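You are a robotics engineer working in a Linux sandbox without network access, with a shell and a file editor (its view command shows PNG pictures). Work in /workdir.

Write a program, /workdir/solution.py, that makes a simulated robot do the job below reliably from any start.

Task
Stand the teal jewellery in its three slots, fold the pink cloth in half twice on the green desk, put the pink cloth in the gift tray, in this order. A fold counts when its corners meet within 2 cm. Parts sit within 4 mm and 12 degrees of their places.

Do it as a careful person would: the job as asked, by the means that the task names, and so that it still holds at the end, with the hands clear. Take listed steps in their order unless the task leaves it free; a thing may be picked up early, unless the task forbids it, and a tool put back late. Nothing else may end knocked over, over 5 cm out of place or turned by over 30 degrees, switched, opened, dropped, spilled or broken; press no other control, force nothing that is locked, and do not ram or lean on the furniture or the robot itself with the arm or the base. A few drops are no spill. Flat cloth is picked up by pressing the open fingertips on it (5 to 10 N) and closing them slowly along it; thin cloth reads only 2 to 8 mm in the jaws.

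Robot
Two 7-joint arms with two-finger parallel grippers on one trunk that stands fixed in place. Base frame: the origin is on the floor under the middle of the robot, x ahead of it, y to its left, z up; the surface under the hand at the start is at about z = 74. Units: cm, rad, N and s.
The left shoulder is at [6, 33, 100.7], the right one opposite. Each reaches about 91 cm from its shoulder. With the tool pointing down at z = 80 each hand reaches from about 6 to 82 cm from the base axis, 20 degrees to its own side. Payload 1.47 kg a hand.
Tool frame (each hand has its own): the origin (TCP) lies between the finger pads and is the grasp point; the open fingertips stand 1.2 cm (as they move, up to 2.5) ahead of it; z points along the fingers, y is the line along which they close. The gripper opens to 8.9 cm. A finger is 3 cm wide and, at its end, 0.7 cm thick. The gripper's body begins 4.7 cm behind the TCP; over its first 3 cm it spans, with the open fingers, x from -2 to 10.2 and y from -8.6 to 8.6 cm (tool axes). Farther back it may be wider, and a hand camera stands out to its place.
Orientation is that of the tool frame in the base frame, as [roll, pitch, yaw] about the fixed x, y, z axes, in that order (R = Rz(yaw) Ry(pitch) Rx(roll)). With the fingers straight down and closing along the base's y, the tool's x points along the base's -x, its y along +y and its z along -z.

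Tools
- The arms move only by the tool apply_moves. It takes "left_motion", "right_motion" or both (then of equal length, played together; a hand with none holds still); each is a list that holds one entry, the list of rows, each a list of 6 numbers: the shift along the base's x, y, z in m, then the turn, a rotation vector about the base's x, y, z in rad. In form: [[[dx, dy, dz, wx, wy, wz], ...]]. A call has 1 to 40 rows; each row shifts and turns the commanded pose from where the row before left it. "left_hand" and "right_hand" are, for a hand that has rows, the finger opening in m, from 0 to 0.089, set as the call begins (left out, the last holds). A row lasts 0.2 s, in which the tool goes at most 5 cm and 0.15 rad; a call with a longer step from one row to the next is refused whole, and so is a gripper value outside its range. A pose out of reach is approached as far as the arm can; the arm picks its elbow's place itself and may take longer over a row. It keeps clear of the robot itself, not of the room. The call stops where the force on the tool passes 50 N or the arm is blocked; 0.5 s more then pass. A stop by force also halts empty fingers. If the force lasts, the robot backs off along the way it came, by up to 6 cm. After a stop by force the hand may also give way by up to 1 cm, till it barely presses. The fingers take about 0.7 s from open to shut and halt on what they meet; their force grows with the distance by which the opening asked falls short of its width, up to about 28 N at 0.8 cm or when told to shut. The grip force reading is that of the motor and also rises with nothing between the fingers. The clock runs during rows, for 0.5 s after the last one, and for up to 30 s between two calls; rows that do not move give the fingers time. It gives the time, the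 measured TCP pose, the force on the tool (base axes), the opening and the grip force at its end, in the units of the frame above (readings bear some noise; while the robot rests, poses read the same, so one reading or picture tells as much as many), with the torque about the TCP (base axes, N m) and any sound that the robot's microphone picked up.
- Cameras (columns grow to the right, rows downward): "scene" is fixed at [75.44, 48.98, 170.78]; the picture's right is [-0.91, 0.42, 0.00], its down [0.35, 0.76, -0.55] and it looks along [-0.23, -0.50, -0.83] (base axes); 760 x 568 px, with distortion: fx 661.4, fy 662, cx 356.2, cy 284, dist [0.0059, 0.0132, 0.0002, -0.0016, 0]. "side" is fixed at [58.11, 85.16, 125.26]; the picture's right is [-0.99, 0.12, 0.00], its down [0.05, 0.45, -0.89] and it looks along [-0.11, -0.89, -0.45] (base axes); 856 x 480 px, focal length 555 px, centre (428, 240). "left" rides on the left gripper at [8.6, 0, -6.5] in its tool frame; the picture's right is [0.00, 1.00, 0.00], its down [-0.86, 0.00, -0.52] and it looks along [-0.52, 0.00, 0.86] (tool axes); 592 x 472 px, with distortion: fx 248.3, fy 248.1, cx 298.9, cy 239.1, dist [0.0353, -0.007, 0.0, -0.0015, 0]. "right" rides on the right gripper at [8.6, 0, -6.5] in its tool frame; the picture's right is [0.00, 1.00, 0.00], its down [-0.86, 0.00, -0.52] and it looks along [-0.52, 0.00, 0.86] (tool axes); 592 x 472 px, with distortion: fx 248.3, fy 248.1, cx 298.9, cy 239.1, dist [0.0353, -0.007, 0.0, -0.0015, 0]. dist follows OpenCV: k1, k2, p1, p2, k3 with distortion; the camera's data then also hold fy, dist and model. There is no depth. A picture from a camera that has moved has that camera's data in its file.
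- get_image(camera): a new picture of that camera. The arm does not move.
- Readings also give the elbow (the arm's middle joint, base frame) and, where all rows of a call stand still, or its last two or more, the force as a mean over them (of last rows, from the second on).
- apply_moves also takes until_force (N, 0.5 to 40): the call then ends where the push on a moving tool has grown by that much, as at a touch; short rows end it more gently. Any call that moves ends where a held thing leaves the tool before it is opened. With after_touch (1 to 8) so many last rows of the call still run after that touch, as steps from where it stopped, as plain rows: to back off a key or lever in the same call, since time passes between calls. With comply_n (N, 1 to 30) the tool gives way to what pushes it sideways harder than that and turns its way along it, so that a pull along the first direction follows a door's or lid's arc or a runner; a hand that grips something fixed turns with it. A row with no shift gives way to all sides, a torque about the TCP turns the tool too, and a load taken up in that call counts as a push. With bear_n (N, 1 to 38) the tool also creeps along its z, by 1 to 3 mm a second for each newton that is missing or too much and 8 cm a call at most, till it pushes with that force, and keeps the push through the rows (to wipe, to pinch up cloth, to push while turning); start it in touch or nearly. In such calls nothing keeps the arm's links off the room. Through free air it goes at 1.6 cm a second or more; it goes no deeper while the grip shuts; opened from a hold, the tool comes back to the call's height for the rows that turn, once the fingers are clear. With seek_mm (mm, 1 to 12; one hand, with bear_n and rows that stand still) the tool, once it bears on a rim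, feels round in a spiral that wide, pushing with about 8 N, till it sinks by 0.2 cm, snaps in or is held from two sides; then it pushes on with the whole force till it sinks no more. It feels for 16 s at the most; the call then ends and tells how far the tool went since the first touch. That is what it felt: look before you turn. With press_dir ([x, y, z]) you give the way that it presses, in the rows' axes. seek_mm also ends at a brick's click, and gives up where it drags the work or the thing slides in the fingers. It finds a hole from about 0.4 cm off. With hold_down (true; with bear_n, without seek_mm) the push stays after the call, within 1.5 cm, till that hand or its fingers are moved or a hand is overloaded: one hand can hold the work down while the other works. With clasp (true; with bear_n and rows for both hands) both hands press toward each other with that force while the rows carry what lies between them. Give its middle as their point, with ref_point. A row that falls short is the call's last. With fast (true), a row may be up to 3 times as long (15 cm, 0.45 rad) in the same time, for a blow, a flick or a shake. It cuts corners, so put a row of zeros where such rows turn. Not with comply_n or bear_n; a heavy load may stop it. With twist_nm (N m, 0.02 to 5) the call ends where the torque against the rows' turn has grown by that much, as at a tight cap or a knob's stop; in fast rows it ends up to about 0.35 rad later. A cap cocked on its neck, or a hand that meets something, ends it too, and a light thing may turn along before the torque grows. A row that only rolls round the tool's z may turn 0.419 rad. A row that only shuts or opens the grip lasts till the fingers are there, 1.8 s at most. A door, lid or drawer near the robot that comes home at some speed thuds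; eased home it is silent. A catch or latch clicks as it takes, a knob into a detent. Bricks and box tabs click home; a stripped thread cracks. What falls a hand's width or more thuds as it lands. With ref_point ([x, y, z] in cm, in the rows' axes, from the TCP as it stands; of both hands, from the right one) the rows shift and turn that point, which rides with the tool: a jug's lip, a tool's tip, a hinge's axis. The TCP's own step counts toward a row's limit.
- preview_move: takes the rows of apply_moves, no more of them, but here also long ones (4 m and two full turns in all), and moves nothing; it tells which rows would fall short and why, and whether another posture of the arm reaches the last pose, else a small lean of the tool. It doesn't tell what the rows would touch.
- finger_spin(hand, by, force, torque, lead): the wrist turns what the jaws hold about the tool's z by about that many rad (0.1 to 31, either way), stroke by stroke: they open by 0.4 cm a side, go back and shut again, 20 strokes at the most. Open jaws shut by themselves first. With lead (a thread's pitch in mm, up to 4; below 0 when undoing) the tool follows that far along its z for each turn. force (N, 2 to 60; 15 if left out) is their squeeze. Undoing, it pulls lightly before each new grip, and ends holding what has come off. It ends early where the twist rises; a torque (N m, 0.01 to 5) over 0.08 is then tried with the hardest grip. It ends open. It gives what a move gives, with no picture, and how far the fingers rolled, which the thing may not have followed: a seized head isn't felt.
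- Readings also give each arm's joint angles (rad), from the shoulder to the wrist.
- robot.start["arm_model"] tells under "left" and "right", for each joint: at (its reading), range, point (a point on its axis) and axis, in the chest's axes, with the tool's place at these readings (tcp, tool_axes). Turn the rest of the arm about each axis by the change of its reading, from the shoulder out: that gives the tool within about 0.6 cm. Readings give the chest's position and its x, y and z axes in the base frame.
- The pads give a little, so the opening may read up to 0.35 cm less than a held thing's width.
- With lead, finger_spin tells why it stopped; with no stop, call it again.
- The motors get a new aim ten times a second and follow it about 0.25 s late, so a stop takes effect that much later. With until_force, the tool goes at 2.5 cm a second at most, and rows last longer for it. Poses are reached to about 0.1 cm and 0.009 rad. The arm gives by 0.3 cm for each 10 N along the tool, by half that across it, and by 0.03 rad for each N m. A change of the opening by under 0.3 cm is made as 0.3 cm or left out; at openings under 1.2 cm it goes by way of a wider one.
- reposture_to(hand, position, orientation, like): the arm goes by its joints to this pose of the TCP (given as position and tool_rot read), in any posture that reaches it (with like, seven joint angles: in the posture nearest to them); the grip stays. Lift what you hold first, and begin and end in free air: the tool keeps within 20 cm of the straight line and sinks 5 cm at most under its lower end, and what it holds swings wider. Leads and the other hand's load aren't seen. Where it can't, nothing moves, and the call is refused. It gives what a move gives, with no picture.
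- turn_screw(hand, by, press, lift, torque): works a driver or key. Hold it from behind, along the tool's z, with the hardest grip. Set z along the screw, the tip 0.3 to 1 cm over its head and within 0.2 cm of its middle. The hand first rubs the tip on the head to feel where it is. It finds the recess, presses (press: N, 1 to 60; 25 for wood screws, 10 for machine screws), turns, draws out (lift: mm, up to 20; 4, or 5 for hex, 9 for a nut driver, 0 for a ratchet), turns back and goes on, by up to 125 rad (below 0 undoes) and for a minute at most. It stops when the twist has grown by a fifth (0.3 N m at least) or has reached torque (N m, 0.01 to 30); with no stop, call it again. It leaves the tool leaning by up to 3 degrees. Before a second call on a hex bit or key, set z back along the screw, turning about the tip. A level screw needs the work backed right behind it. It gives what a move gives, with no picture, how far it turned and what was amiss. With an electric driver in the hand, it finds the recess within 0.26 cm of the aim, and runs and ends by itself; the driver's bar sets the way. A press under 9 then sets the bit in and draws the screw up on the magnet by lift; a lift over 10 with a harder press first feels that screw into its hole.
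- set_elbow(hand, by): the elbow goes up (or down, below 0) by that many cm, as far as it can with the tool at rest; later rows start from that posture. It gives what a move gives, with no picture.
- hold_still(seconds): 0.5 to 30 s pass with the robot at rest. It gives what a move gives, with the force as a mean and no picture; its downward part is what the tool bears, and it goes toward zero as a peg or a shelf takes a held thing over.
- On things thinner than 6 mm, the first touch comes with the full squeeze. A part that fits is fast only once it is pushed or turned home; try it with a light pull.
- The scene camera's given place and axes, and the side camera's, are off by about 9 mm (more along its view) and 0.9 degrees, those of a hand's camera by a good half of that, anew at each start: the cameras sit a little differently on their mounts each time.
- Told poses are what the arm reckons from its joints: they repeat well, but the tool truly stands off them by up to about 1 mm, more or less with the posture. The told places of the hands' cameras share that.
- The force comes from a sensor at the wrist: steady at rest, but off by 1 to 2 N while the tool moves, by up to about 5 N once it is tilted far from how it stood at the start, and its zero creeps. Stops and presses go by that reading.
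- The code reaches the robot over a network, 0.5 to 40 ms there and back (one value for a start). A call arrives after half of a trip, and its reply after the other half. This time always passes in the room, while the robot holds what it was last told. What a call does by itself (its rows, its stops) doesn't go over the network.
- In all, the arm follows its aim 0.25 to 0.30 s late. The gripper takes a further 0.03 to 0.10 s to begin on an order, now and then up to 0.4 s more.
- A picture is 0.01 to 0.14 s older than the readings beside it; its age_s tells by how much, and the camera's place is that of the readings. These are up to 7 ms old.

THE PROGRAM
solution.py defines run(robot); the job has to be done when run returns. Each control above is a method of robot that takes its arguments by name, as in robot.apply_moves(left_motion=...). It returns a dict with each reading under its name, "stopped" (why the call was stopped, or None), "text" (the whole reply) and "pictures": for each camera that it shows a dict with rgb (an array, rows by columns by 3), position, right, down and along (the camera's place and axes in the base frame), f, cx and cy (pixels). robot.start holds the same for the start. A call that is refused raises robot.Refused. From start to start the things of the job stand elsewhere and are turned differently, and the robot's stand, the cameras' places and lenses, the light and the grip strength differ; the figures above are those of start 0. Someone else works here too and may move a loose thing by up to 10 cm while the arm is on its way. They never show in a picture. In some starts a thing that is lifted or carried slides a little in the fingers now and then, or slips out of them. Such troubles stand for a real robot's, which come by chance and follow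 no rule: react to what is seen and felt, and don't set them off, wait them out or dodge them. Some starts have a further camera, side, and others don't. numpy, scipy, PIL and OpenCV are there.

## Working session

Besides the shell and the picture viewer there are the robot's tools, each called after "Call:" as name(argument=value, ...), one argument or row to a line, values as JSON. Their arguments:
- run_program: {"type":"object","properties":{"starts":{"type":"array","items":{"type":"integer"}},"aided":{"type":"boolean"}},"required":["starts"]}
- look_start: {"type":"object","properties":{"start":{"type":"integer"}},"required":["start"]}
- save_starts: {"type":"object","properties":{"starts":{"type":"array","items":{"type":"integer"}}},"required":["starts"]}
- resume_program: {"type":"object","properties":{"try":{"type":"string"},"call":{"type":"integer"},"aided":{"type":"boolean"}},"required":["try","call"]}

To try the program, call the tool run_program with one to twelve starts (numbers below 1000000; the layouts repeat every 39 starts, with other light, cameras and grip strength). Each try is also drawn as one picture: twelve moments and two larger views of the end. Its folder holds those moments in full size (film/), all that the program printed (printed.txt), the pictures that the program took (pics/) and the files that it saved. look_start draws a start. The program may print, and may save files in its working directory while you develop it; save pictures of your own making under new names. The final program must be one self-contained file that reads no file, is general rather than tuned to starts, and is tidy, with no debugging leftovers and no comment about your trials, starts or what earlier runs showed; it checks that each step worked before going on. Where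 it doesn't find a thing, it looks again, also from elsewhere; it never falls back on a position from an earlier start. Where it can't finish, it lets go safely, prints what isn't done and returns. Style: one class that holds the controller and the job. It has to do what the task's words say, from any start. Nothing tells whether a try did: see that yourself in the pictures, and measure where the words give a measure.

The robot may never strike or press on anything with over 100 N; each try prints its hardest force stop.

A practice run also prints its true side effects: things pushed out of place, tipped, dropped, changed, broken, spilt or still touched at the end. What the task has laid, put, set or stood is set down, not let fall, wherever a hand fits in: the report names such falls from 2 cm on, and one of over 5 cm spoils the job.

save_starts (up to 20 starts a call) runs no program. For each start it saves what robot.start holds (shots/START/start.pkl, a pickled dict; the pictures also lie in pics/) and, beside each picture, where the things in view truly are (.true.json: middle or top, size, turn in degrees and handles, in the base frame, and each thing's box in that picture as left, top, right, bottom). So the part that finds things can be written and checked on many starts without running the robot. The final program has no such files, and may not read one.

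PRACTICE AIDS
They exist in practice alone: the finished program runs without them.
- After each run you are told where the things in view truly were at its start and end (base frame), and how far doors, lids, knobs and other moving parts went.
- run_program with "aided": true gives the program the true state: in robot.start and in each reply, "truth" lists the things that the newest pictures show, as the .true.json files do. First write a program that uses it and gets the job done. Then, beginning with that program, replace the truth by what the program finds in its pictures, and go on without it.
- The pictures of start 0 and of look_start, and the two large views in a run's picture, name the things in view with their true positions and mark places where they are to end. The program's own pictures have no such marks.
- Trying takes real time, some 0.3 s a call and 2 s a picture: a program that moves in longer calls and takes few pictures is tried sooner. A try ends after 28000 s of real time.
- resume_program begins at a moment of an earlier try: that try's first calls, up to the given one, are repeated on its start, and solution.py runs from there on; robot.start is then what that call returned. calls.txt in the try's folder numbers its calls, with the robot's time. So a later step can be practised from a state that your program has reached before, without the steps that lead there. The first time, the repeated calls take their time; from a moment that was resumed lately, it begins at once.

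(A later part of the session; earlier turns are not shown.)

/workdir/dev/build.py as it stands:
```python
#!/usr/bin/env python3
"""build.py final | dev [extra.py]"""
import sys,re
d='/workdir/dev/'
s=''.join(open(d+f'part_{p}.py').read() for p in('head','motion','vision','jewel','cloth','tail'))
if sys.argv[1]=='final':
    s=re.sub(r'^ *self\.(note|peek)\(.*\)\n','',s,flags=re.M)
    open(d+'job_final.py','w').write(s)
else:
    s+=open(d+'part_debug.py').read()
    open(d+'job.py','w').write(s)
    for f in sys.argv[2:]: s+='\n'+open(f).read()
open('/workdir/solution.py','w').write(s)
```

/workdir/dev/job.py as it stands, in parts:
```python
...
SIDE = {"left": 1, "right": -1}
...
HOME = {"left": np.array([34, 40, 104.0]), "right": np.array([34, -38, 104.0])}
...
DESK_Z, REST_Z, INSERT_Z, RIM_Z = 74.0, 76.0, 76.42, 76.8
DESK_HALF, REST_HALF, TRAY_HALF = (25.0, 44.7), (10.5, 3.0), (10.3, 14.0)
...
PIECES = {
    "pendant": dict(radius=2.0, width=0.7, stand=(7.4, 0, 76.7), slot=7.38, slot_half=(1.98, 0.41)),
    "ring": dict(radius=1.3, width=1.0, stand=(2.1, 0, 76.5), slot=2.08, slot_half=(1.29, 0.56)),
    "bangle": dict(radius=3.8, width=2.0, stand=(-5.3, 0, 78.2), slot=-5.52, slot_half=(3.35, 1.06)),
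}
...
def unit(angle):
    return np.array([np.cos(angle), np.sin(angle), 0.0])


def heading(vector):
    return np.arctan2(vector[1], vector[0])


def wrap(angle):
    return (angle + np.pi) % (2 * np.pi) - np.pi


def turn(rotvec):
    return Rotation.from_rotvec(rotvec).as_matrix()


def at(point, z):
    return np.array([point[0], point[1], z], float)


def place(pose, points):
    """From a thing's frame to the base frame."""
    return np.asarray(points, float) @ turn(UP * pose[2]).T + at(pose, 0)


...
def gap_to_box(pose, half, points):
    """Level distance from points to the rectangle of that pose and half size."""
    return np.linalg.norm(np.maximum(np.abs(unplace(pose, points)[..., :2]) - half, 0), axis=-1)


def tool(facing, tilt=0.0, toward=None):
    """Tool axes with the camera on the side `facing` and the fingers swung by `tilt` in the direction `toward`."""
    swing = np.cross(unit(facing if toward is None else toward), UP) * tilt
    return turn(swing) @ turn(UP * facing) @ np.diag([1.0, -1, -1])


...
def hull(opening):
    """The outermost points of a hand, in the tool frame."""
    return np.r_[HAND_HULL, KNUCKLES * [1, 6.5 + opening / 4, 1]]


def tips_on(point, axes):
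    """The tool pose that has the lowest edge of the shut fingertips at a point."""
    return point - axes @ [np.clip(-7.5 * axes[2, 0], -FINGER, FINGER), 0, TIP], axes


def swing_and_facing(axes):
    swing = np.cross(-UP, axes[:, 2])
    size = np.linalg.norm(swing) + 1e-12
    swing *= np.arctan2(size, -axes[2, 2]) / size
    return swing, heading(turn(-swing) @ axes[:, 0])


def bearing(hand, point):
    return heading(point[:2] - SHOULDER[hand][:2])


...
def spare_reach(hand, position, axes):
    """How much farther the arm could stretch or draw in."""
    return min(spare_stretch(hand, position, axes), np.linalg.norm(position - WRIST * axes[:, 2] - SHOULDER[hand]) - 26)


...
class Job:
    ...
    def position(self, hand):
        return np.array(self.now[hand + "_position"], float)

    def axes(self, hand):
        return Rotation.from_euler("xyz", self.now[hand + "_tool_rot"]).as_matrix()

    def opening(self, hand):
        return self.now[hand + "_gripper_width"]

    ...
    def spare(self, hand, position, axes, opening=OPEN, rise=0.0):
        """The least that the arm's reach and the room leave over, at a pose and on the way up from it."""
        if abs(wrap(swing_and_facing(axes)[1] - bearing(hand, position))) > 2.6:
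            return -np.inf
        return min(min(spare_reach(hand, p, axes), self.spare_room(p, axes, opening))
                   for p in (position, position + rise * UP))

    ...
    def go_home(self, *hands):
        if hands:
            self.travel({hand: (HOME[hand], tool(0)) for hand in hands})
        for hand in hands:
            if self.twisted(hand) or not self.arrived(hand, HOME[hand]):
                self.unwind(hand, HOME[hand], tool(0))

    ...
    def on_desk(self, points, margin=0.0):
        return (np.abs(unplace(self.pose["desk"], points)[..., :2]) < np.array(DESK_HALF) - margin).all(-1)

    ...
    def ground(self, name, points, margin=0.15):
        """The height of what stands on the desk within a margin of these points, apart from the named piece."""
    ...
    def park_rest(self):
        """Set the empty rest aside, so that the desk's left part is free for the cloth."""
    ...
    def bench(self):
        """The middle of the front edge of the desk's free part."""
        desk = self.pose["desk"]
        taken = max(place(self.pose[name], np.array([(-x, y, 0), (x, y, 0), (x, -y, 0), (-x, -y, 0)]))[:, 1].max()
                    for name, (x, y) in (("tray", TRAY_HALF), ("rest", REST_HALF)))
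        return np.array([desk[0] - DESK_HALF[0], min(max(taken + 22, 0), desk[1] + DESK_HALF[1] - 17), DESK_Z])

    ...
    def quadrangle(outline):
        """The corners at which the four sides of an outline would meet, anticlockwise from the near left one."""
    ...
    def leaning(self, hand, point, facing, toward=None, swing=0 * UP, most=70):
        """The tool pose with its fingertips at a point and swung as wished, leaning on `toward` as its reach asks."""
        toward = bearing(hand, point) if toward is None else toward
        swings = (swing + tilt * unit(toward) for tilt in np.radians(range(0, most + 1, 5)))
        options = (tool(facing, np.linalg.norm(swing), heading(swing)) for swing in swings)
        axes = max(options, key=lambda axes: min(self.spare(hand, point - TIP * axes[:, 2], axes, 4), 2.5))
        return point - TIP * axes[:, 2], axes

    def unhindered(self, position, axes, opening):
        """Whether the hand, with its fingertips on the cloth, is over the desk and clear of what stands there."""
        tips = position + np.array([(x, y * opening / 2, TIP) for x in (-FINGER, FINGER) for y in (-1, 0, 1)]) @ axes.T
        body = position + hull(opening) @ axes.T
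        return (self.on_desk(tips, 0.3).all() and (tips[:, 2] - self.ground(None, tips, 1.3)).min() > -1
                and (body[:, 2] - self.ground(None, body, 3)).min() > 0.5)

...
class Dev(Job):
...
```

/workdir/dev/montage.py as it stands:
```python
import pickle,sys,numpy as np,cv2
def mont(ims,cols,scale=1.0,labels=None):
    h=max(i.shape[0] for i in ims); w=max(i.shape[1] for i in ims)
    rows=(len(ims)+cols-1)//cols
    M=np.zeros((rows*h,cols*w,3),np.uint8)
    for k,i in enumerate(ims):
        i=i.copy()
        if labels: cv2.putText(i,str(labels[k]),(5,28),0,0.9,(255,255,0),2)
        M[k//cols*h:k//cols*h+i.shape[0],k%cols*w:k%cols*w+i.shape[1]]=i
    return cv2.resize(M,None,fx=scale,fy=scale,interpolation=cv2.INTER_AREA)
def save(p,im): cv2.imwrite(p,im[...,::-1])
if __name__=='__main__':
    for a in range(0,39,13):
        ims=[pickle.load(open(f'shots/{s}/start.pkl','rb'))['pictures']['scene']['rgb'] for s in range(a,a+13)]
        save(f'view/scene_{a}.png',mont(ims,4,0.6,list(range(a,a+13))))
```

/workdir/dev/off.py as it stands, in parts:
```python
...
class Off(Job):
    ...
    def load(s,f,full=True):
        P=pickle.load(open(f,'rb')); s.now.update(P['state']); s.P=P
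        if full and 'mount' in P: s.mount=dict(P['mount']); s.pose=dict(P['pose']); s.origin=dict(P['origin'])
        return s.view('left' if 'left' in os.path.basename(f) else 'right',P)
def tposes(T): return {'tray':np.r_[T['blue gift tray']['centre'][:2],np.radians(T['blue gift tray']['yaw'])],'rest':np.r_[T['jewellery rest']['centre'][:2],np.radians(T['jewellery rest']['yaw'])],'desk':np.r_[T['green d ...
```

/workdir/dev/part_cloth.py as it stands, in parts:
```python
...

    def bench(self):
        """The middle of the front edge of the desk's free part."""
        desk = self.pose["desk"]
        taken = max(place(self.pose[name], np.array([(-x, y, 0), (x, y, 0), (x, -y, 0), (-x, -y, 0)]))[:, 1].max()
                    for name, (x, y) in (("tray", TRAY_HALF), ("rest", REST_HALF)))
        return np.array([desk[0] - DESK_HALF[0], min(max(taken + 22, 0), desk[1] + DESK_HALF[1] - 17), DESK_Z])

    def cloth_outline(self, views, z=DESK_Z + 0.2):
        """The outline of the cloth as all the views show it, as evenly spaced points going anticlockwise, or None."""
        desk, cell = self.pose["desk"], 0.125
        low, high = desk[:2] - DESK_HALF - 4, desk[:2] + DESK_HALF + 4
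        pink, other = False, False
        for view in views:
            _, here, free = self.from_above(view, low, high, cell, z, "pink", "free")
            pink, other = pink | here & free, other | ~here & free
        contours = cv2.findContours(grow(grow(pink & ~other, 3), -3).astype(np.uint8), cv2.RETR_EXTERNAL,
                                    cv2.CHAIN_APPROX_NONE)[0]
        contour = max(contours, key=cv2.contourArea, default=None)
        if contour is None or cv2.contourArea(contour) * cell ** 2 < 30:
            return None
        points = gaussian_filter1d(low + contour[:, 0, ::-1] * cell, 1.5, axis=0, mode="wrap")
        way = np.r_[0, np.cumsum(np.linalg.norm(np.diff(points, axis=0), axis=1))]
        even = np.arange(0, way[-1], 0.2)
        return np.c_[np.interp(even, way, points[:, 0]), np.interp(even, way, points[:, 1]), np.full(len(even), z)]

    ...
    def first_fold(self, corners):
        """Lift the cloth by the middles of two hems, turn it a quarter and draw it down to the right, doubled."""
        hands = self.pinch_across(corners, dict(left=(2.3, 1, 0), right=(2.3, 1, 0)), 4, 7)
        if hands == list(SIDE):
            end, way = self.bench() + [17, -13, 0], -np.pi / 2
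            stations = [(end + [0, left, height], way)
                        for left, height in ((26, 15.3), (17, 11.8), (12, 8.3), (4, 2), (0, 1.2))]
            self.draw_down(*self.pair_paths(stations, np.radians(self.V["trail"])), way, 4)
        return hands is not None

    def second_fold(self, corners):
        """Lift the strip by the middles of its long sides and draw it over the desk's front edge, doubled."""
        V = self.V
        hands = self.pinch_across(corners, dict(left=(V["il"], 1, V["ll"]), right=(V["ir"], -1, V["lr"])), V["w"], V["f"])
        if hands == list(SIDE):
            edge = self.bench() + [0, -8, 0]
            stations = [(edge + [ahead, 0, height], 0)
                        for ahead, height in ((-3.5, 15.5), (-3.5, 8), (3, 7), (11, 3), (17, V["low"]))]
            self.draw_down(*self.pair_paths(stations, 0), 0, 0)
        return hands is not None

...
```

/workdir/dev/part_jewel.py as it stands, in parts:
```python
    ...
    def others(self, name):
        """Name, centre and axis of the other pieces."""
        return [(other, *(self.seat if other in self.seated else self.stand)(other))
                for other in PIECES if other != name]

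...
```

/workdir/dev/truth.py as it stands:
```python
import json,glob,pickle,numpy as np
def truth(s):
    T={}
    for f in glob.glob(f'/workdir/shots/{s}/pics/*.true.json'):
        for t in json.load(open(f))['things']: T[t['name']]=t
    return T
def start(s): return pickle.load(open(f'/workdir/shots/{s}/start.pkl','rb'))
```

```bash
cd /workdir; for r in 066 067 068; do echo == $r; cat runs/$r*/log.txt | sed 's/ q \[.*\]//' | grep -E '#(4|5|6|7|8|9) ' | tr -s ' ' | cut -c1-170; done
```

```text
== 066
 472.9 #4 apply l n3 [47.2 17.99 76.33] F [-2.4 0.2 15. ] w 5.57 3.1 
 472.9 #4 apply r n3 [46.88 8.7 76.65] F [-1.7 -1. 11.7] w 5.53 2.7 
 475.2 #5 apply l n1 [47.42 17.91 76.69] F [-0.2 -0.7 14.5] w 0.4 26.3 
 475.2 #5 apply r n1 [46.88 8.87 76.95] F [-0.8 1. 12.1] w 1.08 23.1 
 475.2 #5 peek [[35.4, 21.0, 74.1], [60.3, 19.0, 74.1], [60.1, 19.2, 74.1], [34.8, 19.7, 74.1]] [47.45 17.91 74.19 0.01] [46.91 9.79 74.62 0.01]
 476.6 #6 apply l n4 [47.03 18.03 78.2 ] F [ 0. 0. -0.4] w 0.4 26.0 
 476.6 #6 apply r n4 [46.71 8.55 78.39] F [-0.2 0.5 -0.1] w 1.04 22.1 
 476.6 #6 peek [[35.6, 21.1, 74.1], [60.0, 19.3, 74.1], [59.9, 19.5, 74.1], [34.7, 19.7, 74.1]] [47.03 18.03 75.7 -0. ] [46.73 9.45 76.06 0.01]
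 476.6 #6 PINCH ['left', 'right'] 0.4 1.04
 481.7 #7 apply l n22 [26.33 16.66 91.85] F [-0.7 -0.3 -0.6] w 0.4 25.5 
 481.7 #7 apply r n22 [26.39 7.07 92.03] F [ 0. 0.5 -0.1] w 1.04 22.7 
 482.7 #8 peek [[25.5, 17.3, 76.9], [26.1, 18.1, 76.5], [25.6, 18.9, 76.1], [25.5, 17.0, 75.9]] [26.36 16.65 89.37 0. ] [26.41 7.98 89.72 -0.01]
 486.8 #9 apply l n18 [46.92 16.63 77.5 ] F [-0.4 0. 0.8] w 0.4 26.0 
 486.8 #9 apply r n18 [46.84 7.25 77.65] F [-0.3 0.6 0.1] w 1.04 22.2 
 486.8 #9 peek [[34.9, 19.1, 74.8], [35.0, 19.8, 74.8], [34.6, 19.7, 74.9], [34.2, 18.0, 74.7]] [46.92 16.61 75. -0. ] [46.83 8.16 75.32 -0.01]
== 067
 473.8 #4 apply l n3 [47.3 18.03 76.06] F [-0.1 -1.2 10.5] w 6.55 3.3 
 473.8 #4 apply r n3 [46.99 8.64 76.35] F [-0.9 -0.3 11.5] w 6.59 3.5 
 476.7 #5 apply l n1 [47.45 17.98 76.72] F [ 1.4 -0.8 12.9] w 1.16 26.0 
 476.7 #5 apply r n1 [47.16 8.69 76.92] F [ 1.1 0.8 12.7] w 0.72 23.9 
 476.7 #5 peek [[35.9, 20.9, 74.1], [59.4, 20.0, 74.1], [59.3, 20.1, 74.1], [35.6, 20.0, 74.1]] [47.49 17.99 74.22 0.02] [47.21 9.6 74.59 0.02]
 478.6 #6 apply l n4 [46.94 18.08 78.16] F [-0.1 -2.2 -0.4] w 1.16 25.9 
 478.6 #6 apply r n4 [46.66 8.51 78.32] F [-0.1 2.3 -0.3] w 0.29 26.0 
 478.6 #6 peek [[35.4, 20.4, 74.1], [58.8, 19.6, 74.1], [58.7, 19.7, 74.1], [35.1, 19.6, 74.1]] [46.95 18.09 75.66 0.01] [46.68 9.41 75.99 0.01]
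 478.6 #6 PINCH ['left', 'right'] 1.16 0.29
 483.7 #7 apply l n22 [26.48 16.63 91.92] F [-0.1 -3.6 -0.1] w 1.16 25.7 
 483.7 #7 apply r n22 [26.52 7.07 92.07] F [ 0. 3.9 -0.1] w 0.29 26.0 
 484.7 #8 peek [[25.5, 17.4, 77.7], [27.0, 17.6, 78.0], [26.6, 18.5, 77.3], [25.7, 13.3, 76.7]] [26.5 16.64 89.42 0.01] [26.53 7.99 89.74 -0.01]
 488.8 #9 apply l n18 [46.86 16.69 77.45] F [ 0. -2.4 0.1] w 1.16 25.6 
 488.8 #9 apply r n18 [46.85 7.12 77.69] F [-0.3 3. 1.6] w 0.29 26.2 
 488.8 #9 peek [[34.7, 18.4, 74.1], [36.4, 19.1, 74.3], [35.6, 18.7, 74.2], [34.1, 13.4, 74.1]] [46.87 16.7 74.95 0. ] [46.83 8.01 75.35 -0.01]
== 068
 473.3 #4 apply l n3 [47.27 18.07 75.78] F [-1.3 -0.1 12.8] w 7.85 4.9 
 473.3 #4 apply r n3 [46.91 8.67 76.12] F [-1.7 -0.7 9.7] w 7.71 3.2 
 478.9 #5 apply l n1 [47.4 17.97 76.71] F [ 0.2 -0.2 14. ] w 0.68 12.1 
 478.9 #5 apply r n1 [47.18 8.78 76.94] F [ 1.7 0.8 12.9] w 0.84 24.7 
 478.9 #5 peek [[36.4, 20.7, 74.1], [58.8, 20.5, 74.1], [58.7, 20.6, 74.1], [36.0, 19.8, 74.1]] [47.43 17.98 74.21 0.01] [47.24 9.7 74.62 0.02]
 480.8 #6 apply l n4 [46.96 18.13 78.25] F [-0.2 -0.2 -0.6] w 0.4 26.0 
 480.8 #6 apply r n4 [46.78 8.51 78.31] F [0. 0.4 0.1] w 0.76 22.7 
 480.8 #6 peek [[35.9, 20.7, 74.1], [58.5, 20.2, 74.1], [58.4, 20.3, 74.1], [35.4, 19.8, 74.1]] [46.96 18.12 75.75 0. ] [46.81 9.41 75.98 0.01]
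 480.8 #6 PINCH ['left', 'right'] 0.4 0.76
 485.8 #7 apply l n22 [26.5 16.7 91.85] F [-0.1 -0.8 -0.4] w 0.4 25.8 
 485.8 #7 apply r n22 [26.34 7.08 91.96] F [ 0.2 1. -0.4] w 0.76 22.7 
 486.8 #8 peek [[26.2, 18.5, 78.0], [26.6, 18.4, 77.8], [26.3, 19.2, 77.6], [26.2, 17.9, 77.4]] [26.5 16.7 89.35 0. ] [26.39 7.99 89.65 0.01]
 491.0 #9 apply l n18 [46.83 16.68 77.59] F [-0.2 -0.2 0. ] w 0.4 26.0 
 491.0 #9 apply r n18 [46.92 7.1 77.59] F [-0.3 0.6 0.2] w 0.72 22.2 
 491.0 #9 peek [[35.8, 19.2, 74.7], [35.9, 19.5, 74.6], [35.7, 19.4, 74.7], [35.3, 18.2, 74.6]] [46.84 16.68 75.09 0. ] [46.92 8. 75.26 -0. ]
```

View /workdir/runs/067_start221/film.png

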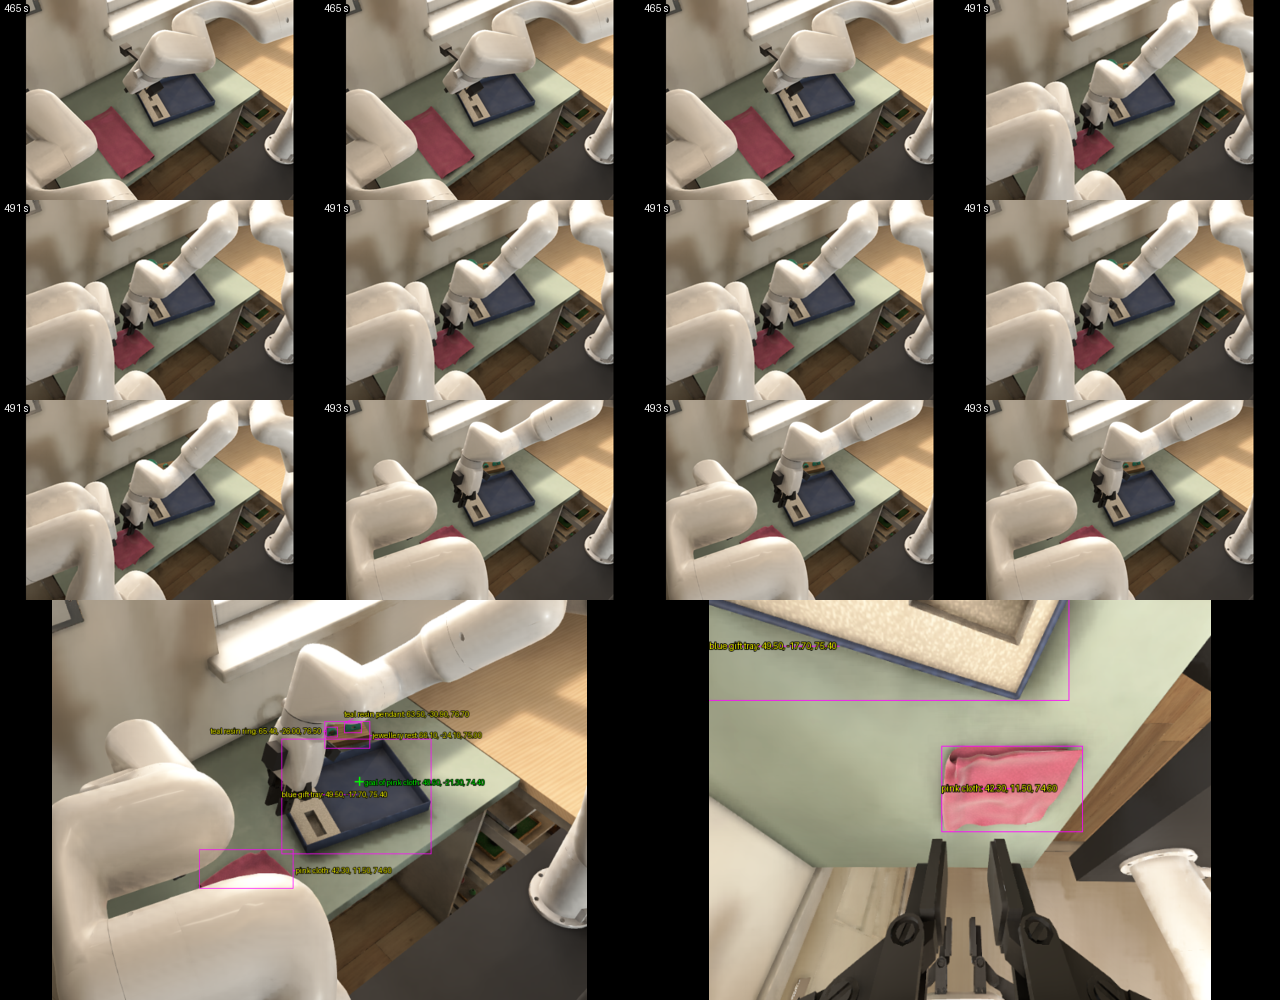

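```bash
cd /workdir; grep -E "bench|TOP|R |NEAT" runs/064_start243/log.txt | cut -c1-200 | tail -14; cat dev/t_plan.py | head -30; cat dev/off.py; grep -n "def ground" -A22 dev/part_*.py | cut -d- -f3- | head -40
```

```text
 387.4 #194 NEAT 0 [ 0.95 -0.23 -1.53 -0.8 ] [0.93 1.04 0.22 1.02]
 387.4 #194 R first_fold begin [29.1, 26.8, 28.4, 28.2, 40.1, 39.5]
 417.9 #205 R first_fold end True [[-14.9, 0.8], [14.1, -0.2], [14.9, -1.1], [-14.1, 0.4]] z [0.1 0.9 1.1 0.1] max 29.9
 420.7 #208 TOP 10 0.49 [[51.7, 20.9, 74.1], [80.7, 19.8, 74.9], [81.5, 19.0, 75.1], [52.5, 20.5, 74.1]] [29.0, 1.1, 29.0, 0.9, 29.9, 28.2]
 420.7 #208 NEAT 1 [ 0.65  0.62 -0.71 -0.59] [0.82 1.21 0.21 0.73]
 420.7 #208 R V 1.9
 420.7 #208 R second_fold begin [29.0, 1.1, 29.0, 0.9, 29.9, 28.2]
 420.7 #208 R second_fold end False [[-14.9, 0.8], [14.1, -0.2], [14.9, -1.1], [-14.1, 0.4]] z [0.1 0.9 1.1 0.1] max 29.9
 463.5 #227 TOP 11 0.46 [[54.7, 5.4, 74.1], [50.0, 32.9, 74.1], [50.2, 30.7, 74.1], [61.1, 13.3, 74.3]] [27.9, 2.2, 20.5, 10.2, 25.7, 22.5]
 463.5 #227 NEAT 0 [ -0.56 -12.36  -2.24 -16.96] [0.32 1.03 2.18 0.43]
 501.4 #246 TOP 12 0.48 [[62.7, 7.5, 74.1], [68.0, 34.9, 74.1], [67.3, 34.5, 74.7], [67.1, 5.9, 74.3]] [27.9, 0.8, 28.6, 4.7, 27.4, 29.0]
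 501.4 #246 NEAT 0 [ -1.54 -13.34  -0.63 -16.06] [0.66 0.71 0.42 0.23]
 538.3 #265 TOP 13 0.85 [[50.8, 7.4, 74.9], [53.1, 35.7, 74.1], [76.4, 35.3, 74.1], [73.6, 12.2, 74.1]] [28.4, 23.3, 23.3, 23.3, 37.9, 31.2]
 538.3 #265 NEAT 0 [-1.57 -1.13 -1.55 -2.94] [0.31 0.32 4.27 1.14]
import sys; sys.path.insert(0,'/workdir/dev')
from lib import *
from truth import *
def margin(h,p,R):
    d=SH[h]-(p-24.7*R[:,2]); a=d@R[:,2]
    return 64.8-np.hypot(np.linalg.norm(d-a*R[:,2])-7.6,a)
HAND=np.array([(x,y,z) for x,y,z in [(11.3,2,-10.3),(11.3,-2,-10.3),(11.3,2,-6.3),(11.3,-2,-6.3),(-5.5,3,-8),(-5.5,-3,-8),(-5.5,3,-13),(-5.5,-3,-13),(0,7,-4),(0,-7,-4)]]+[(5.3*np.cos(a),5.3*np.sin(a),z) for a in np.arange(0,6.2,np.pi/4) for z in(-10,-13,-16,-19,-22)])
def room(p,R,cx):
    P=p+HAND@R.T
    return (np.where((P[:,2]>93)&(P[:,2]<99),cx+19.3,cx+25)-P[:,0]).min()
for s in range(39):
    T=truth(s); t=T['blue gift tray']; a=rad(t['yaw']); tc=np.array(t['centre']); cx=T['green desk']['top'][0]
    b=rad(T['jewellery rest']['yaw']); line=f'{s:2d} front {cx-25:.0f} tray yaw {t["yaw"]:5.0f}'; 
    for n,off in(('bangle',-5.5),('ring',2.07),('pendant',7.33)):
        c=np.array(T['teal resin '+n]['centre']); S=tc+off*U(a)+9.93*U(a+np.pi/2); S[2]=c[2]+0.5
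        def best(c,ax,t,rm):
            o=[]
            for ph in(ax,ax+np.pi):
                R=tool(ph,rad(t),ph); p=c-3*R[:,2]
                o.append(min([min(margin('right',p+[0,0,dz],R),room(p+[0,0,dz],R,cx) if rm else 99) for dz in(0,3)]))
            return max(o)
        m=[(best(c,b,t,0),best(S,a,t,1)) for t in range(0,45,5)]
        ok=[i for i,x in enumerate(m) if min(x)>1]
        if ok: line+=f' | {n[0]} {ok[0]*5:2d}           '
        else: line+=f' | {n[0]} XX {max(x[0] for x in m):4.1f} {max(x[1] for x in m):4.1f} '
    print(line)
"""offline Job"""
import sys,glob,pickle,time,os; sys.path.insert(0,'/workdir/dev')
from job import *
from montage import mont,save
import types
class Off(Job):
    def __init__(s,start=None):
        super().__init__(types.SimpleNamespace(start=start or {}))
    def note(s,*a): print(*a)
    def load(s,f,full=True):
        P=pickle.load(open(f,'rb')); s.now.update(P['state']); s.P=P
        if full and 'mount' in P: s.mount=dict(P['mount']); s.pose=dict(P['pose']); s.origin=dict(P['origin'])
        return s.view('left' if 'left' in os.path.basename(f) else 'right',P)
def tposes(T): return {'tray':np.r_[T['blue gift tray']['centre'][:2],np.radians(T['blue gift tray']['yaw'])],'rest':np.r_[T['jewellery rest']['centre'][:2],np.radians(T['jewellery rest']['yaw'])],'desk':np.r_[T['green desk']['top'][:2],0]}
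dev/part_jewel.py:178:    def ground(self, name, points, margin=0.15):
        """The height of what stands on the desk within a margin of these points, apart from the named piece."""
        tray, heights = self.pose["tray"], np.full(len(points), DESK_Z)
        heights[gap_to_box(self.pose["rest"], REST_HALF, points) < margin] = REST_Z
        heights[gap_to_box(tray, TRAY_HALF, points) < margin] = RIM_Z
        inside = gap_to_box(tray, np.array(TRAY_HALF) - 0.4 - margin, points) == 0
        heights[inside] = np.where(unplace(tray, points[inside])[:, 1] > 6.15 - margin, INSERT_Z, COMPARTMENT[2])
        for other, centre, axis in self.others(name):
            radius, width = PIECES[other]["radius"], PIECES[other]["width"]
            heights[gap_to_box((*centre[:2], heading(axis)), (width / 2, radius), points) < margin] = centre[2] + radius
        return heights

    def headroom(self, name, position, axes, opening):
        """How far the tips of the opened fingers stay above what stands round a piece."""
        tips = [(x, side * (opening / 2 + y), tip_at(opening))
                for x in np.linspace(-FINGER, FINGER, 9) for y in (0, 0.4, 0.8) for side in (-1, 1)]
        tips = position + np.array(tips) @ axes.T
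        return (tips[:, 2] - self.ground(name, tips)).min()

    def take_across(self, hand, name, centre, axis):
        """Take a piece across its diameter, sticking out at the side; its centre in the tool frame, or None."""
        radius, width = PIECES[name]["radius"], PIECES[name]["width"]
        opening, options = min(2 * radius + 1.4, OPEN), []
```

```bash
cd /workdir; cat > dev/t_f2.py <<'E'
from off import *
P=pickle.load(open('/workdir/runs/064_start243/c10_top.pkl','rb'))
j=Off(); j.load(sorted(glob.glob('/workdir/runs/064_start243/p*.pkl'))[-1]); j.pose=P['pose']; print(j.pose, j.bench())
c=j.quadrangle(P['outline']); print(c)
ends = dict(left=(c[0]+c[3])/2, right=(c[1]+c[2])/2); line = unit(heading(ends["left"] - ends["right"]))
for hand,(inset,facing,lean) in dict(left=(2.4,1,0),right=(2,-1,-0.37)).items():
    point=ends[hand]-SIDE[hand]*inset*line; f0=heading(facing*line)
    for f in f0+np.radians([0,10,-10,20,-20]):
        toward = f if np.cos(f - bearing(hand, point)) > 0 else f + np.pi
        pose = tips_on(point, j.leaning(hand, point, f, toward, lean * unit(f), 35)[1])
        print(hand,point,round(f,2),pose[1][:,2],j.spare(hand,*pose,5),j.unhindered(*pose,5))
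print(list(j.others(None)))
E
cd dev && python3 t_f2.py; grep -n "def others" -A12 part_jewel.py; grep -n "def park_rest" -A40 part_jewel.py
```

```text
{'desk': array([74.95, -1.35, -0.  ]), 'rest': array([62.16, -4.34,  3.13]), 'tray': array([ 73.69, -28.38,   0.88])} [49.95 20.83 74.  ]
[[52.94 21.17 74.  ]
 [50.88  6.05 74.  ]
 [80.7   5.74 74.  ]
 [81.51 19.61 74.  ]]
left [66.99 18.   74.  ] 1.47 [ 0.  0. -1.] 9.593951678801517 True
left [66.99 18.   74.  ] 1.65 [ 0.  0. -1.] 9.593951678801524 True
left [66.99 18.   74.  ] 1.3 [ 0.  0. -1.] 9.593951678801517 True
left [66.99 18.   74.  ] 1.82 [ 0.  0. -1.] 9.593951678801517 True
left [66.99 18.   74.  ] 1.12 [ 0.  0. -1.] 9.593951678801517 True
right [65.98  7.89 74.  ] -1.67 [ 0.04  0.36 -0.93] 4.704360720500425 False
right [65.98  7.89 74.  ] -1.5 [-0.03  0.36 -0.93] 3.5149244581455363 False
right [65.98  7.89 74.  ] -1.84 [ 0.1   0.35 -0.93] 5.721376625319962 False
right [65.98  7.89 74.  ] -1.32 [-0.11  0.43 -0.9 ] 2.6445933113651634 False
right [65.98  7.89 74.  ] -2.02 [ 0.16  0.33 -0.93] -inf False
[('pendant', array([54.77, -4.22, 76.7 ]), array([-0.02, -1.  ,  0.  ])), ('ring', array([60.06, -4.31, 76.5 ]), array([-0.02, -1.  ,  0.  ])), ('bangle', array([67.46, -4.42, 78.2 ]), array([-0.02, -1.  ,  0.  ]))]
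13:    def others(self, name):
14-        """Name, centre and axis of the other pieces."""
15-        return [(other, *(self.seat if other in self.seated else self.stand)(other))
16-                for other in PIECES if other != name]
17-
18-    def rims(self, view, name, centre, axis):
19-        """The two rims of a piece in the picture."""
20-        piece, angles = PIECES[name], np.linspace(0, 2 * np.pi, 48, endpoint=False)[:, None]
21-        first = np.cross(axis, [0.6, 0.48, 0.64])
22-        first /= np.linalg.norm(first)
23-        rim = centre + piece["radius"] * (np.cos(angles) * first + np.sin(angles) * np.cross(axis, first))
24-        return self.project(view, np.r_[rim - axis * piece["width"] / 2, rim + axis * piece["width"] / 2])
25-
415:    def park_rest(self):
416-        """Set the empty rest aside, so that the desk's left part is free for the cloth."""
417-        desk, tray, rest = (self.pose[name] for name in ("desk", "tray", "rest"))
418-        body = [(x, y, 0) for x in (-10.5, -5, 0, 5, 10.5) for y in (-3, 3)]
419-        options = []
420-        for yaw in rest[2] + np.radians(np.arange(-90, 91, 15)):
421-            centres = np.mgrid[-22:12:1.5, -42:10:1.5, 0:1].reshape(3, -1).T + at(desk, 0)
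422-            points = centres[:, None] + place((0, 0, yaw), body)
423-            free = self.on_desk(points, 1).all(1) & (gap_to_box(tray, TRAY_HALF, points).min(1) > 3)
424-            free &= np.linalg.norm(centres - at(self.seat("bangle")[0], 0), axis=1) > 13
425-            for centre, reach_left in zip(centres[free], points[free, :, 1].max(1)):
426-                cost = 3 * max(reach_left - desk[1] + 5, 0) + np.linalg.norm(centre[:2] - rest[:2]) / 5
427-                options.append((cost + abs(yaw - rest[2]), np.r_[centre[:2], yaw]))
428-        options = sorted(options, key=lambda option: option[0])[:300]
429-        options.sort(key=lambda option: option[0] + 1.5 * self.lift_between(rest, option[1]))
430-        for _, goal in options:
431-            if self.plan_hold("rest", goal)[1] > 1:
432-                self.origin["rest"] = rest
433-                return self.relocate("rest", goal, self.lift_between(rest, goal))
434-        raise RuntimeError("there is no room to set the rest aside")
435-
436-    def put_back(self):
437-        """Return what was moved aside to where it stood."""
438-        self.go_home("left")
439-        for name, goal in list(self.origin.items()):
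440-            if np.linalg.norm((self.pose[name] - goal) * [1, 1, 10]) > 3:
441-                self.relocate(name, goal, self.lift_between(self.pose[name], goal) if name == "rest" else 0.1)
442-            del self.origin[name]
443-
```

```bash
cd /workdir; cat dev/truth.py; sed -n 1,12p dev/part_jewel.py; sed -n 325,414p dev/part_jewel.py
```

```text
import json,glob,pickle,numpy as np
def truth(s):
    T={}
    for f in glob.glob(f'/workdir/shots/{s}/pics/*.true.json'):
        for t in json.load(open(f))['things']: T[t['name']]=t
    return T
def start(s): return pickle.load(open(f'/workdir/shots/{s}/start.pkl','rb'))
    # ------------------------------------------------------- seeing the pieces

    def stand(self, name, pose=None):
        """Centre and axis of a piece on the rest."""
        pose = self.pose["rest"] if pose is None else pose
        return place(pose, PIECES[name]["stand"]), unit(pose[2] + np.pi / 2)

    def seat(self, name):
        """Centre and axis of a piece in its slot."""
        piece, pose = PIECES[name], self.pose["tray"]
        return place(pose, (piece["slot"], SLOT_Y, piece["stand"][2] + INSERT_Z - REST_Z)), unit(pose[2] + np.pi / 2)

        left_rest = False
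        for _ in range(10):
            centre, axis = self.seat(name)
            pull = max(range(12), key=lambda pull: self.plan_piece(name, (centre - pull * unit(0), axis))[2])
            near = self.position("right") if left_rest else self.stand(name)[0]
            if pull and not left_rest:
                self.origin.setdefault("tray", self.pose["tray"])
                self.relocate("tray", self.pose["tray"] - [pull + 1, 0, 0], 0.1)
            if not left_rest and self.on_rest(name):
                offset = self.take_by_faces(name, *self.stand(name))
            else:
                offset, left_rest = self.take_stray(name, near), True
            if offset is not None:
                left_rest = True
                self.insert(name, offset)
                near = self.position("right")
                if np.linalg.norm((near - self.seat(name)[0])[:2]) < 7 and self.in_slot(name):
                    return self.seated.append(name)
        raise RuntimeError(f"the {name} could not be brought to its slot")

    def stand_jewellery(self):
        """Stand each piece in its slot, till a last look shows all of them there."""
        self.go_home("left")
        for _ in range(3):
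            for name in PIECES:
                if name not in self.seated:
                    self.stand_piece(name)
            self.seated = [name for name in PIECES if self.in_slot(name)]
            if len(self.seated) == len(PIECES):
                return
        raise RuntimeError("the jewellery does not stay in its slots")

    # --------------------------------------------------- making room on the desk

    def plan_hold(self, name, goal, view=None):
        """The best hold for bringing a thing to a goal pose: a function from pose to tool pose, and what it spares.

        Holds at which the view shows cloth between the fingers are shunned.
        """
        def hold(point, facing, tilt):
            def tool_pose(pose):
                axes = tool(pose[2] + facing, tilt)
                return place(pose, point) + FINGER * np.sin(tilt) * UP - (TIP - 0.2) * axes[:, 2], axes

            position, axes = tool_pose(self.pose[name])
            cloth = self.sample(view["pink"], self.project(view, position + jaws @ axes.T)).mean() if view else 0
            spares = (self.spare("right", *tool_pose(pose), opening, 8) for pose in (self.pose[name], goal))
            return tool_pose, min(2.0, *spares) - 6 * cloth

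        thickness, holds = HOLDS[name]
        opening = min(thickness + 3.5, OPEN)
        jaws = np.array([[(x, y * (opening / 2 + 0.7), TIP) for x in (-2, 0, 2) for y in np.linspace(-1, 1, 15)]])
        return max((hold(point, facing, tilt) for tilt in np.radians([0, 10, 20, 30]) for point, facing in holds),
                   key=lambda option: option[1])

    def relocate(self, name, goal, lift):
        """Take hold of the rest or the tray and bring it to the goal pose, `lift` above the desk."""
        thickness = HOLDS[name][0]
        for _ in range(4):
            self.grip(["right"], min(thickness + 3.5, OPEN), rows=1)
            view = self.look_closely(name, *self.plan_hold(name, goal)[0](self.pose[name]), 1, 12)
            if view is None:
                self.locate(name, "right")
                continue
            tool_pose = self.plan_hold(name, goal, view)[0]
            (start, start_axes), (end, end_axes) = tool_pose(self.pose[name]), tool_pose(goal)
            self.travel({"right": (start + 3 * UP, start_axes)})
            if self.go("right", (start, start_axes), step=0.5, until_force=4):
                self.grip(["right"], max(thickness - 1, 0))
                self.go("right", (start + lift * UP, start_axes), (end + lift * UP, end_axes),
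                        (end + min(lift, 0.8) * UP, end_axes), step=2.5 if lift > 0.5 else 0.7)
                self.go("right", (end - 0.4 * UP, end_axes), step=0.3, until_force=4)
                self.grip(["right"], min(thickness + 3.5, OPEN))
            self.shift("right", 8 * UP, step=2.5)
            self.pose[name] = goal
            self.locate(name, "right")
            error = self.pose[name] - goal
            self.note("relocated", name, error)
            if np.linalg.norm(error[:2]) < 1.5 and abs(np.sin(error[2])) < 0.15:
                return
        raise RuntimeError(f"the {name} could not be moved")

    def lift_between(self, start, goal):
        """How high the rest has to be carried on the straight way between two poses."""
        body = [(x, y, 0) for x in (-10.5, -5, 0, 5, 10.5) for y in (-3, 3)]
        swept = np.array([place(pose, body) for pose in np.linspace(start, goal, 12)])
        if min(np.linalg.norm(swept - at(self.seat(name)[0], 0), axis=-1).min() for name in PIECES) < 9:
            return 10.0
        return 4.5 if gap_to_box(self.pose["tray"], TRAY_HALF, swept).min() < 1.5 else 1.5
```

```bash
cd /workdir; cat > dev/t_dry.py <<'E'
from off import *
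from truth import *
class Dry(Off):
    V=Dev.V
    def note(s,*a): pass
    def peek(s): pass
    def __init__(s,T,d):
        super().__init__(); s.pose=tposes(T); s.pose['tray'][:2]+=d; s.seated=list(PIECES); s.worst={}; s.stage=''
        for h in SIDE: s.set(h,HOME[h],tool(0)); s.now[h+'_gripper_width']=0.3; s.now[h+'_ft_force']=[0,0,0]
    def set(s,h,p,R):
        s.now[h+'_position']=p; s.now[h+'_tool_rot']=Rotation.from_matrix(R).as_euler('xyz')
        s.now[h+'_joint angles']=[0,0,0,2,0,1,SIDE[h]*wrap(swing_and_facing(R)[1]-bearing(h,p))]
    def call(s,control,**k):
        if control=='apply_moves':
            hs=[h for h in SIDE if h+'_motion' in k]
            for h in hs:
                if h+'_hand' in k: s.now[h+'_gripper_width']=max(k[h+'_hand']*100,0.3)
            for i in range(len(k[hs[0]+'_motion'][0])):
                for h in hs:
                    r=np.array(k[h+'_motion'][0][i]); p=s.position(h)+100*r[:3]; R=turn(r[3:])@s.axes(h); s.set(h,p,R)
                    B=p+np.r_[hull(s.opening(h)),[(x,0,z) for x in (3,6,9) for z in (-6.5,)]]@R.T; g=s.ground(None,B,1.0); c=(B[:,2]-g)[g>74.5]
                    for key,val in (('clear',c.min() if len(c) else 9),('reach',spare_reach(h,p,R))):
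                        s.worst[s.stage,key]=min(s.worst.get((s.stage,key),9),val)
        return dict(stopped=None)
    def relocate(s,name,goal,lift): s.pose[name]=goal
    def locate(s,*a): pass
def rect(c,w,d): return np.array([at(c,74)+[x*d/2,y*w/2,0] for x,y in((-1,1),(-1,-1),(1,-1),(1,1))])
rng=np.random.default_rng(int(sys.argv[1]) if len(sys.argv)>1 else 0)
for n in range(39):
    T=truth(n); d=np.zeros(2)
    if len(sys.argv)>1:
        for _ in range(99):
            d=unit(rng.uniform(0,7))[:2]*rng.uniform(4,10); j=Dry(T,d); Q=place(j.pose['tray'],np.array([(x,y,0) for x in(-10.3,10.3) for y in(-14,14)]))
            if j.on_desk(Q,0).all() and gap_to_box(j.pose['tray'],TRAY_HALF,place(j.pose['rest'],[(x,0,0) for x in(-10,0,10)])).min()>3: break
    j=Dry(T,d)
    try: j.park_rest()
    except RuntimeError as e: print(n,e); continue
    b=j.bench(); out=[]
    taken=max(place(j.pose[name], np.array([(-x, y, 0), (x, y, 0), (x, -y, 0), (-x, -y, 0)]))[:, 1].max() for name, (x, y) in (("tray", TRAY_HALF), ("rest", REST_HALF)))
    for st,f,q in (('f1',j.first_fold,rect(b+[17,0,0],29.2,29.2)),('f2',j.second_fold,rect(b+[17,Y2-0.8+7.3,0],14.6,29.2)),('pk',j.pack,rect(b+[11,Y3,0],14.6,14.6))) if (Y2:=getattr(j,'Y2',-13)) and (Y3:=getattr(j,'Y3',-8)) else ():
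        j.stage=''; j.go_home(*SIDE); j.stage=st
        if not f(q): out.append(st+' NONE')
    out+=[f'{k[0]} {k[1]} {v:.1f}' for k,v in j.worst.items() if k[0] and v<(1 if k[1]=='clear' else -0.2)]
    if out: print(n,b[:2].round(),f'room {b[1]-taken:.0f}',out)
E
cd dev && python3 build.py dev && time python3 t_dry.py; echo; python3 t_dry.py 1
```

```text
3 [30.  6.] room 22 ['f2 NONE']
4 [30.  7.] room 22 ['f1 clear -0.3']
7 [35. 12.] room 22 ['f1 clear -1.0']
9 [50. 21.] room 22 ['f1 clear 1.0']
11 [25. 14.] room 22 ['f1 clear 0.8']
14 [40. 16.] room 22 ['f1 clear -3.5']
16 [30. 16.] room 20 ['f1 clear 0.8']
25 [30.  0.] room 25 ['f2 reach -1.9']
26 [30. 20.] room 22 ['f2 NONE', 'f1 clear 0.8']
27 [25.  9.] room 22 ['f2 NONE', 'f1 clear 0.8']
34 [40.  3.] room 22 ['f1 clear 0.1']
35 [45. 22.] room 21 ['f1 clear -0.1']
37 [40. 15.] room 22 ['f2 NONE']
38 [25.  1.] room 22 ['f1 reach -9.3', 'f2 reach -5.6']

0 [40. 10.] room 22 ['f1 clear -2.6']
3 [30. 12.] room 22 ['f2 NONE']
4 [30. 12.] room 21 ['f1 clear -0.9']
8 [35. 12.] room 22 ['f1 clear -3.8']
10 [35.  6.] room 22 ['f1 clear 0.8']
11 [25. 10.] room 22 ['f1 clear 0.8']
12 [35. 10.] room 22 ['f1 clear -0.2']
14 [40. 16.] room 17 ['f1 clear -3.5']
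16 [30. 16.] room 16 ['f1 clear 0.8']
25 [30.  0.] room 26 ['f2 reach -1.9']
26 [30. 18.] room 22 ['f2 NONE', 'f1 clear 0.8']
27 [25. 12.] room 22 ['f1 clear -4.8', 'f2 clear -1.0']
30 [30. 16.] room 22 ['pk reach -0.5']
31 [35.  6.] room 22 ['f1 clear -3.8']
34 [40.  1.] room 22 ['f1 clear -1.6']
37 [40. 16.] room 20 ['f1 clear -4.4']
38 [25.  1.] room 22 ['f1 reach -9.1', 'f2 reach -5.3']
real	0m25.162s
user	0m25.281s
sys	0m0.060s
```

```bash
cd /workdir/dev; python3 - <<'E'
s=open('t_dry.py').read()
s=s.replace("s.worst[s.stage,key]=min(s.worst.get((s.stage,key),9),val)","s.worst[s.stage,key]=min(s.worst.get((s.stage,key),(9,)),(val,h[0],str(p.round()),str(R[:,2].round(1)),round(np.degrees(swing_and_facing(R)[1]))))")
s=s.replace("{v:.1f}' for k,v in j.worst.items() if k[0] and v<","{v[0]:.1f} {v[1:]}' for k,v in j.worst.items() if k[0] and v[0]<")
open('t_dry.py','w').write(s)
E
python3 t_dry.py
```

```text
3 [30.  6.] room 22 ['f2 NONE']
4 [30.  7.] room 22 ["f1 clear -0.3 ('l', '[ 59. -11.  78.]', '[ 0.1  0.3 -0.9]', 0)"]
7 [35. 12.] room 22 ["f1 clear -1.0 ('l', '[64. -6. 78.]', '[ 0.1  0.3 -0.9]', 0)"]
9 [50. 21.] room 22 ["f1 clear 1.0 ('r', '[54.  3. 78.]', '[ 0.3  0.4 -0.8]', 0)"]
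11 [25. 14.] room 22 ["f1 clear 0.8 ('l', '[54.  0. 77.]', '[ 0.   0.4 -0.9]', 0)"]
14 [40. 16.] room 22 ["f1 clear -3.5 ('l', '[69.  0. 77.]', '[ 0.2  0.3 -0.9]', 0)"]
16 [30. 16.] room 20 ["f1 clear 0.8 ('l', '[59.  1. 77.]', '[-0.   0.4 -0.9]', 0)"]
25 [30.  0.] room 25 ["f2 reach -1.9 ('r', '[ 26. -13.  85.]', '[-0.   0.4 -0.9]', -90)"]
26 [30. 20.] room 22 ['f2 NONE', "f1 clear 0.8 ('l', '[59.  2. 77.]', '[-0.   0.4 -0.9]', 0)"]
27 [25.  9.] room 22 ['f2 NONE', "f1 clear 0.8 ('l', '[54. -6. 77.]', '[-0.   0.4 -0.9]', 0)"]
34 [40.  3.] room 22 ["f1 clear 0.1 ('l', '[ 68. -14.  77.]', '[ 0.5  0.1 -0.9]', 0)"]
35 [45. 22.] room 21 ["f1 clear -0.1 ('l', '[73.  4. 77.]', '[ 0.3  0.3 -0.9]', 0)"]
37 [40. 15.] room 22 ['f2 NONE']
38 [25.  1.] room 22 ["f1 reach -9.3 ('r', '[ 29. -12.  77.]', '[ 0.4  0.7 -0.6]', 0)", "f2 reach -5.6 ('r', '[ 21. -13.  85.]', '[ 0.   0.4 -0.9]', -90)"]
```

```bash
cd /workdir/dev; python3 - <<'E'
p='part_cloth.py'; s=open(p).read()
old=s[s.index('    def bench(self):'):s.index('    def cloth_outline')]
new='''    def free_from(self):
        """The y from which on the hands are clear of the things on the desk and of the robot's right shoulder."""
        taken = [place(self.pose[name], np.array([(-x, y, 0), (x, y, 0), (x, -y, 0), (-x, -y, 0)]))[:, 1].max()
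                 for name, (x, y) in (("tray", TRAY_HALF), ("rest", REST_HALF))]
        taken += [centre[1] + PIECES[name]["radius"] * abs(axis[0]) + 6.5 for name, centre, axis in self.others(None)]
        return max(*taken, -22, 14 - self.pose["desk"][0] + DESK_HALF[0])

    def bench(self):
        """The middle of the front edge of the desk's free part."""
        desk = self.pose["desk"]
        return np.array([desk[0] - DESK_HALF[0], min(self.free_from() + 22, desk[1] + DESK_HALF[1] - 17), DESK_Z])

'''
s=s.replace(old,new)
s=s.replace("end, way = self.bench() + [17, -13, 0], -np.pi / 2","end, way = at((self.bench()[0] + 17, self.free_from() + 9), DESK_Z), -np.pi / 2")
s=s.replace("edge = self.bench() + [0, -8, 0]","edge = at((self.bench()[0], self.free_from() + 15), DESK_Z)")
open(p,'w').write(s)
s=open('t_dry.py').read()
s=s.replace("rect(b+[17,Y2-0.8+7.3,0],14.6,29.2)","rect([b[0]+17,j.free_from()+15.5],14.6,29.2)").replace("rect(b+[11,Y3,0],14.6,14.6)","rect([b[0]+11,j.free_from()+15],14.6,14.6)")
open('t_dry.py','w').write(s)
E
python3 build.py dev; python3 t_dry.py; echo; python3 t_dry.py 1; echo; python3 t_dry.py 2
```

```text
9 [50. 21.] room 22 ["f1 clear 1.0 ('r', '[54.  3. 78.]', '[ 0.3  0.4 -0.8]', 0)"]
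11 [25. 14.] room 22 ["f1 clear 0.8 ('l', '[54.  0. 77.]', '[ 0.   0.4 -0.9]', 0)"]
14 [40. 16.] room 22 ["f1 clear -0.1 ('l', '[69.  2. 77.]', '[ 0.2  0.4 -0.9]', 0)"]
16 [30. 16.] room 20 ["f1 clear 0.8 ('l', '[59.  0. 77.]', '[-0.   0.4 -0.9]', 0)"]
26 [30. 22.] room 23 ["f2 reach -0.5 ('l', '[26. 20. 84.]', '[-0.  0. -1.]', 93)"]
27 [25. 12.] room 24 ["f1 clear 0.8 ('l', '[54. -7. 77.]', '[-0.   0.4 -0.9]', 0)"]
35 [45. 22.] room 21 ["f1 clear 0.9 ('l', '[73.  7. 77.]', '[ 0.2  0.3 -0.9]', 0)"]

4 [30. 12.] room 21 ["f1 clear 0.8 ('l', '[59. -2. 77.]', '[-0.   0.4 -0.9]', 0)"]
8 [35. 15.] room 25 ["f1 clear -0.4 ('l', '[64. -2. 77.]', '[ 0.1  0.4 -0.9]', 0)"]
10 [35.  6.] room 22 ["f1 clear 0.8 ('r', '[40. -8. 77.]', '[-0.   0.4 -0.9]', 0)"]
14 [40. 16.] room 17 ["f1 clear -0.5 ('l', '[69.  6. 77.]', '[ 0.1  0.4 -0.9]', 0)"]
16 [30. 16.] room 16 ["f1 clear 0.8 ('l', '[59.  4. 77.]', '[-0.   0.4 -0.9]', 0)", "f2 reach -0.2 ('l', '[26. 20. 84.]', '[ 0. -0. -1.]', 90)"]
26 [30. 20.] room 24 ['f2 NONE', "f1 clear 0.8 ('l', '[59.  2. 77.]', '[-0.   0.4 -0.9]', 0)"]
27 [25. 14.] room 24 ["f1 clear -1.0 ('r', '[30. -4. 77.]', '[-0.   0.4 -0.9]', 0)"]
30 [30. 16.] room 22 ["pk reach -0.5 ('r', '[ 40. -24.  78.]', '[ 0.4  0.2 -0.9]', -59)"]

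11 [25. 11.] room 23 ["f1 clear 0.8 ('l', '[54. -6. 77.]', '[-0.   0.4 -0.9]', 0)"]
26 [30. 22.] room 21 ["f1 clear -1.0 ('r', '[35.  7. 77.]', '[-0.   0.4 -0.9]', 0)", "f2 reach -1.7 ('l', '[26. 23. 84.]', '[-0.  0. -1.]', 90)"]
29 [35. 11.] room 22 ["f1 clear 0.8 ('r', '[40. -7. 77.]', '[-0.   0.4 -0.9]', 0)"]
```

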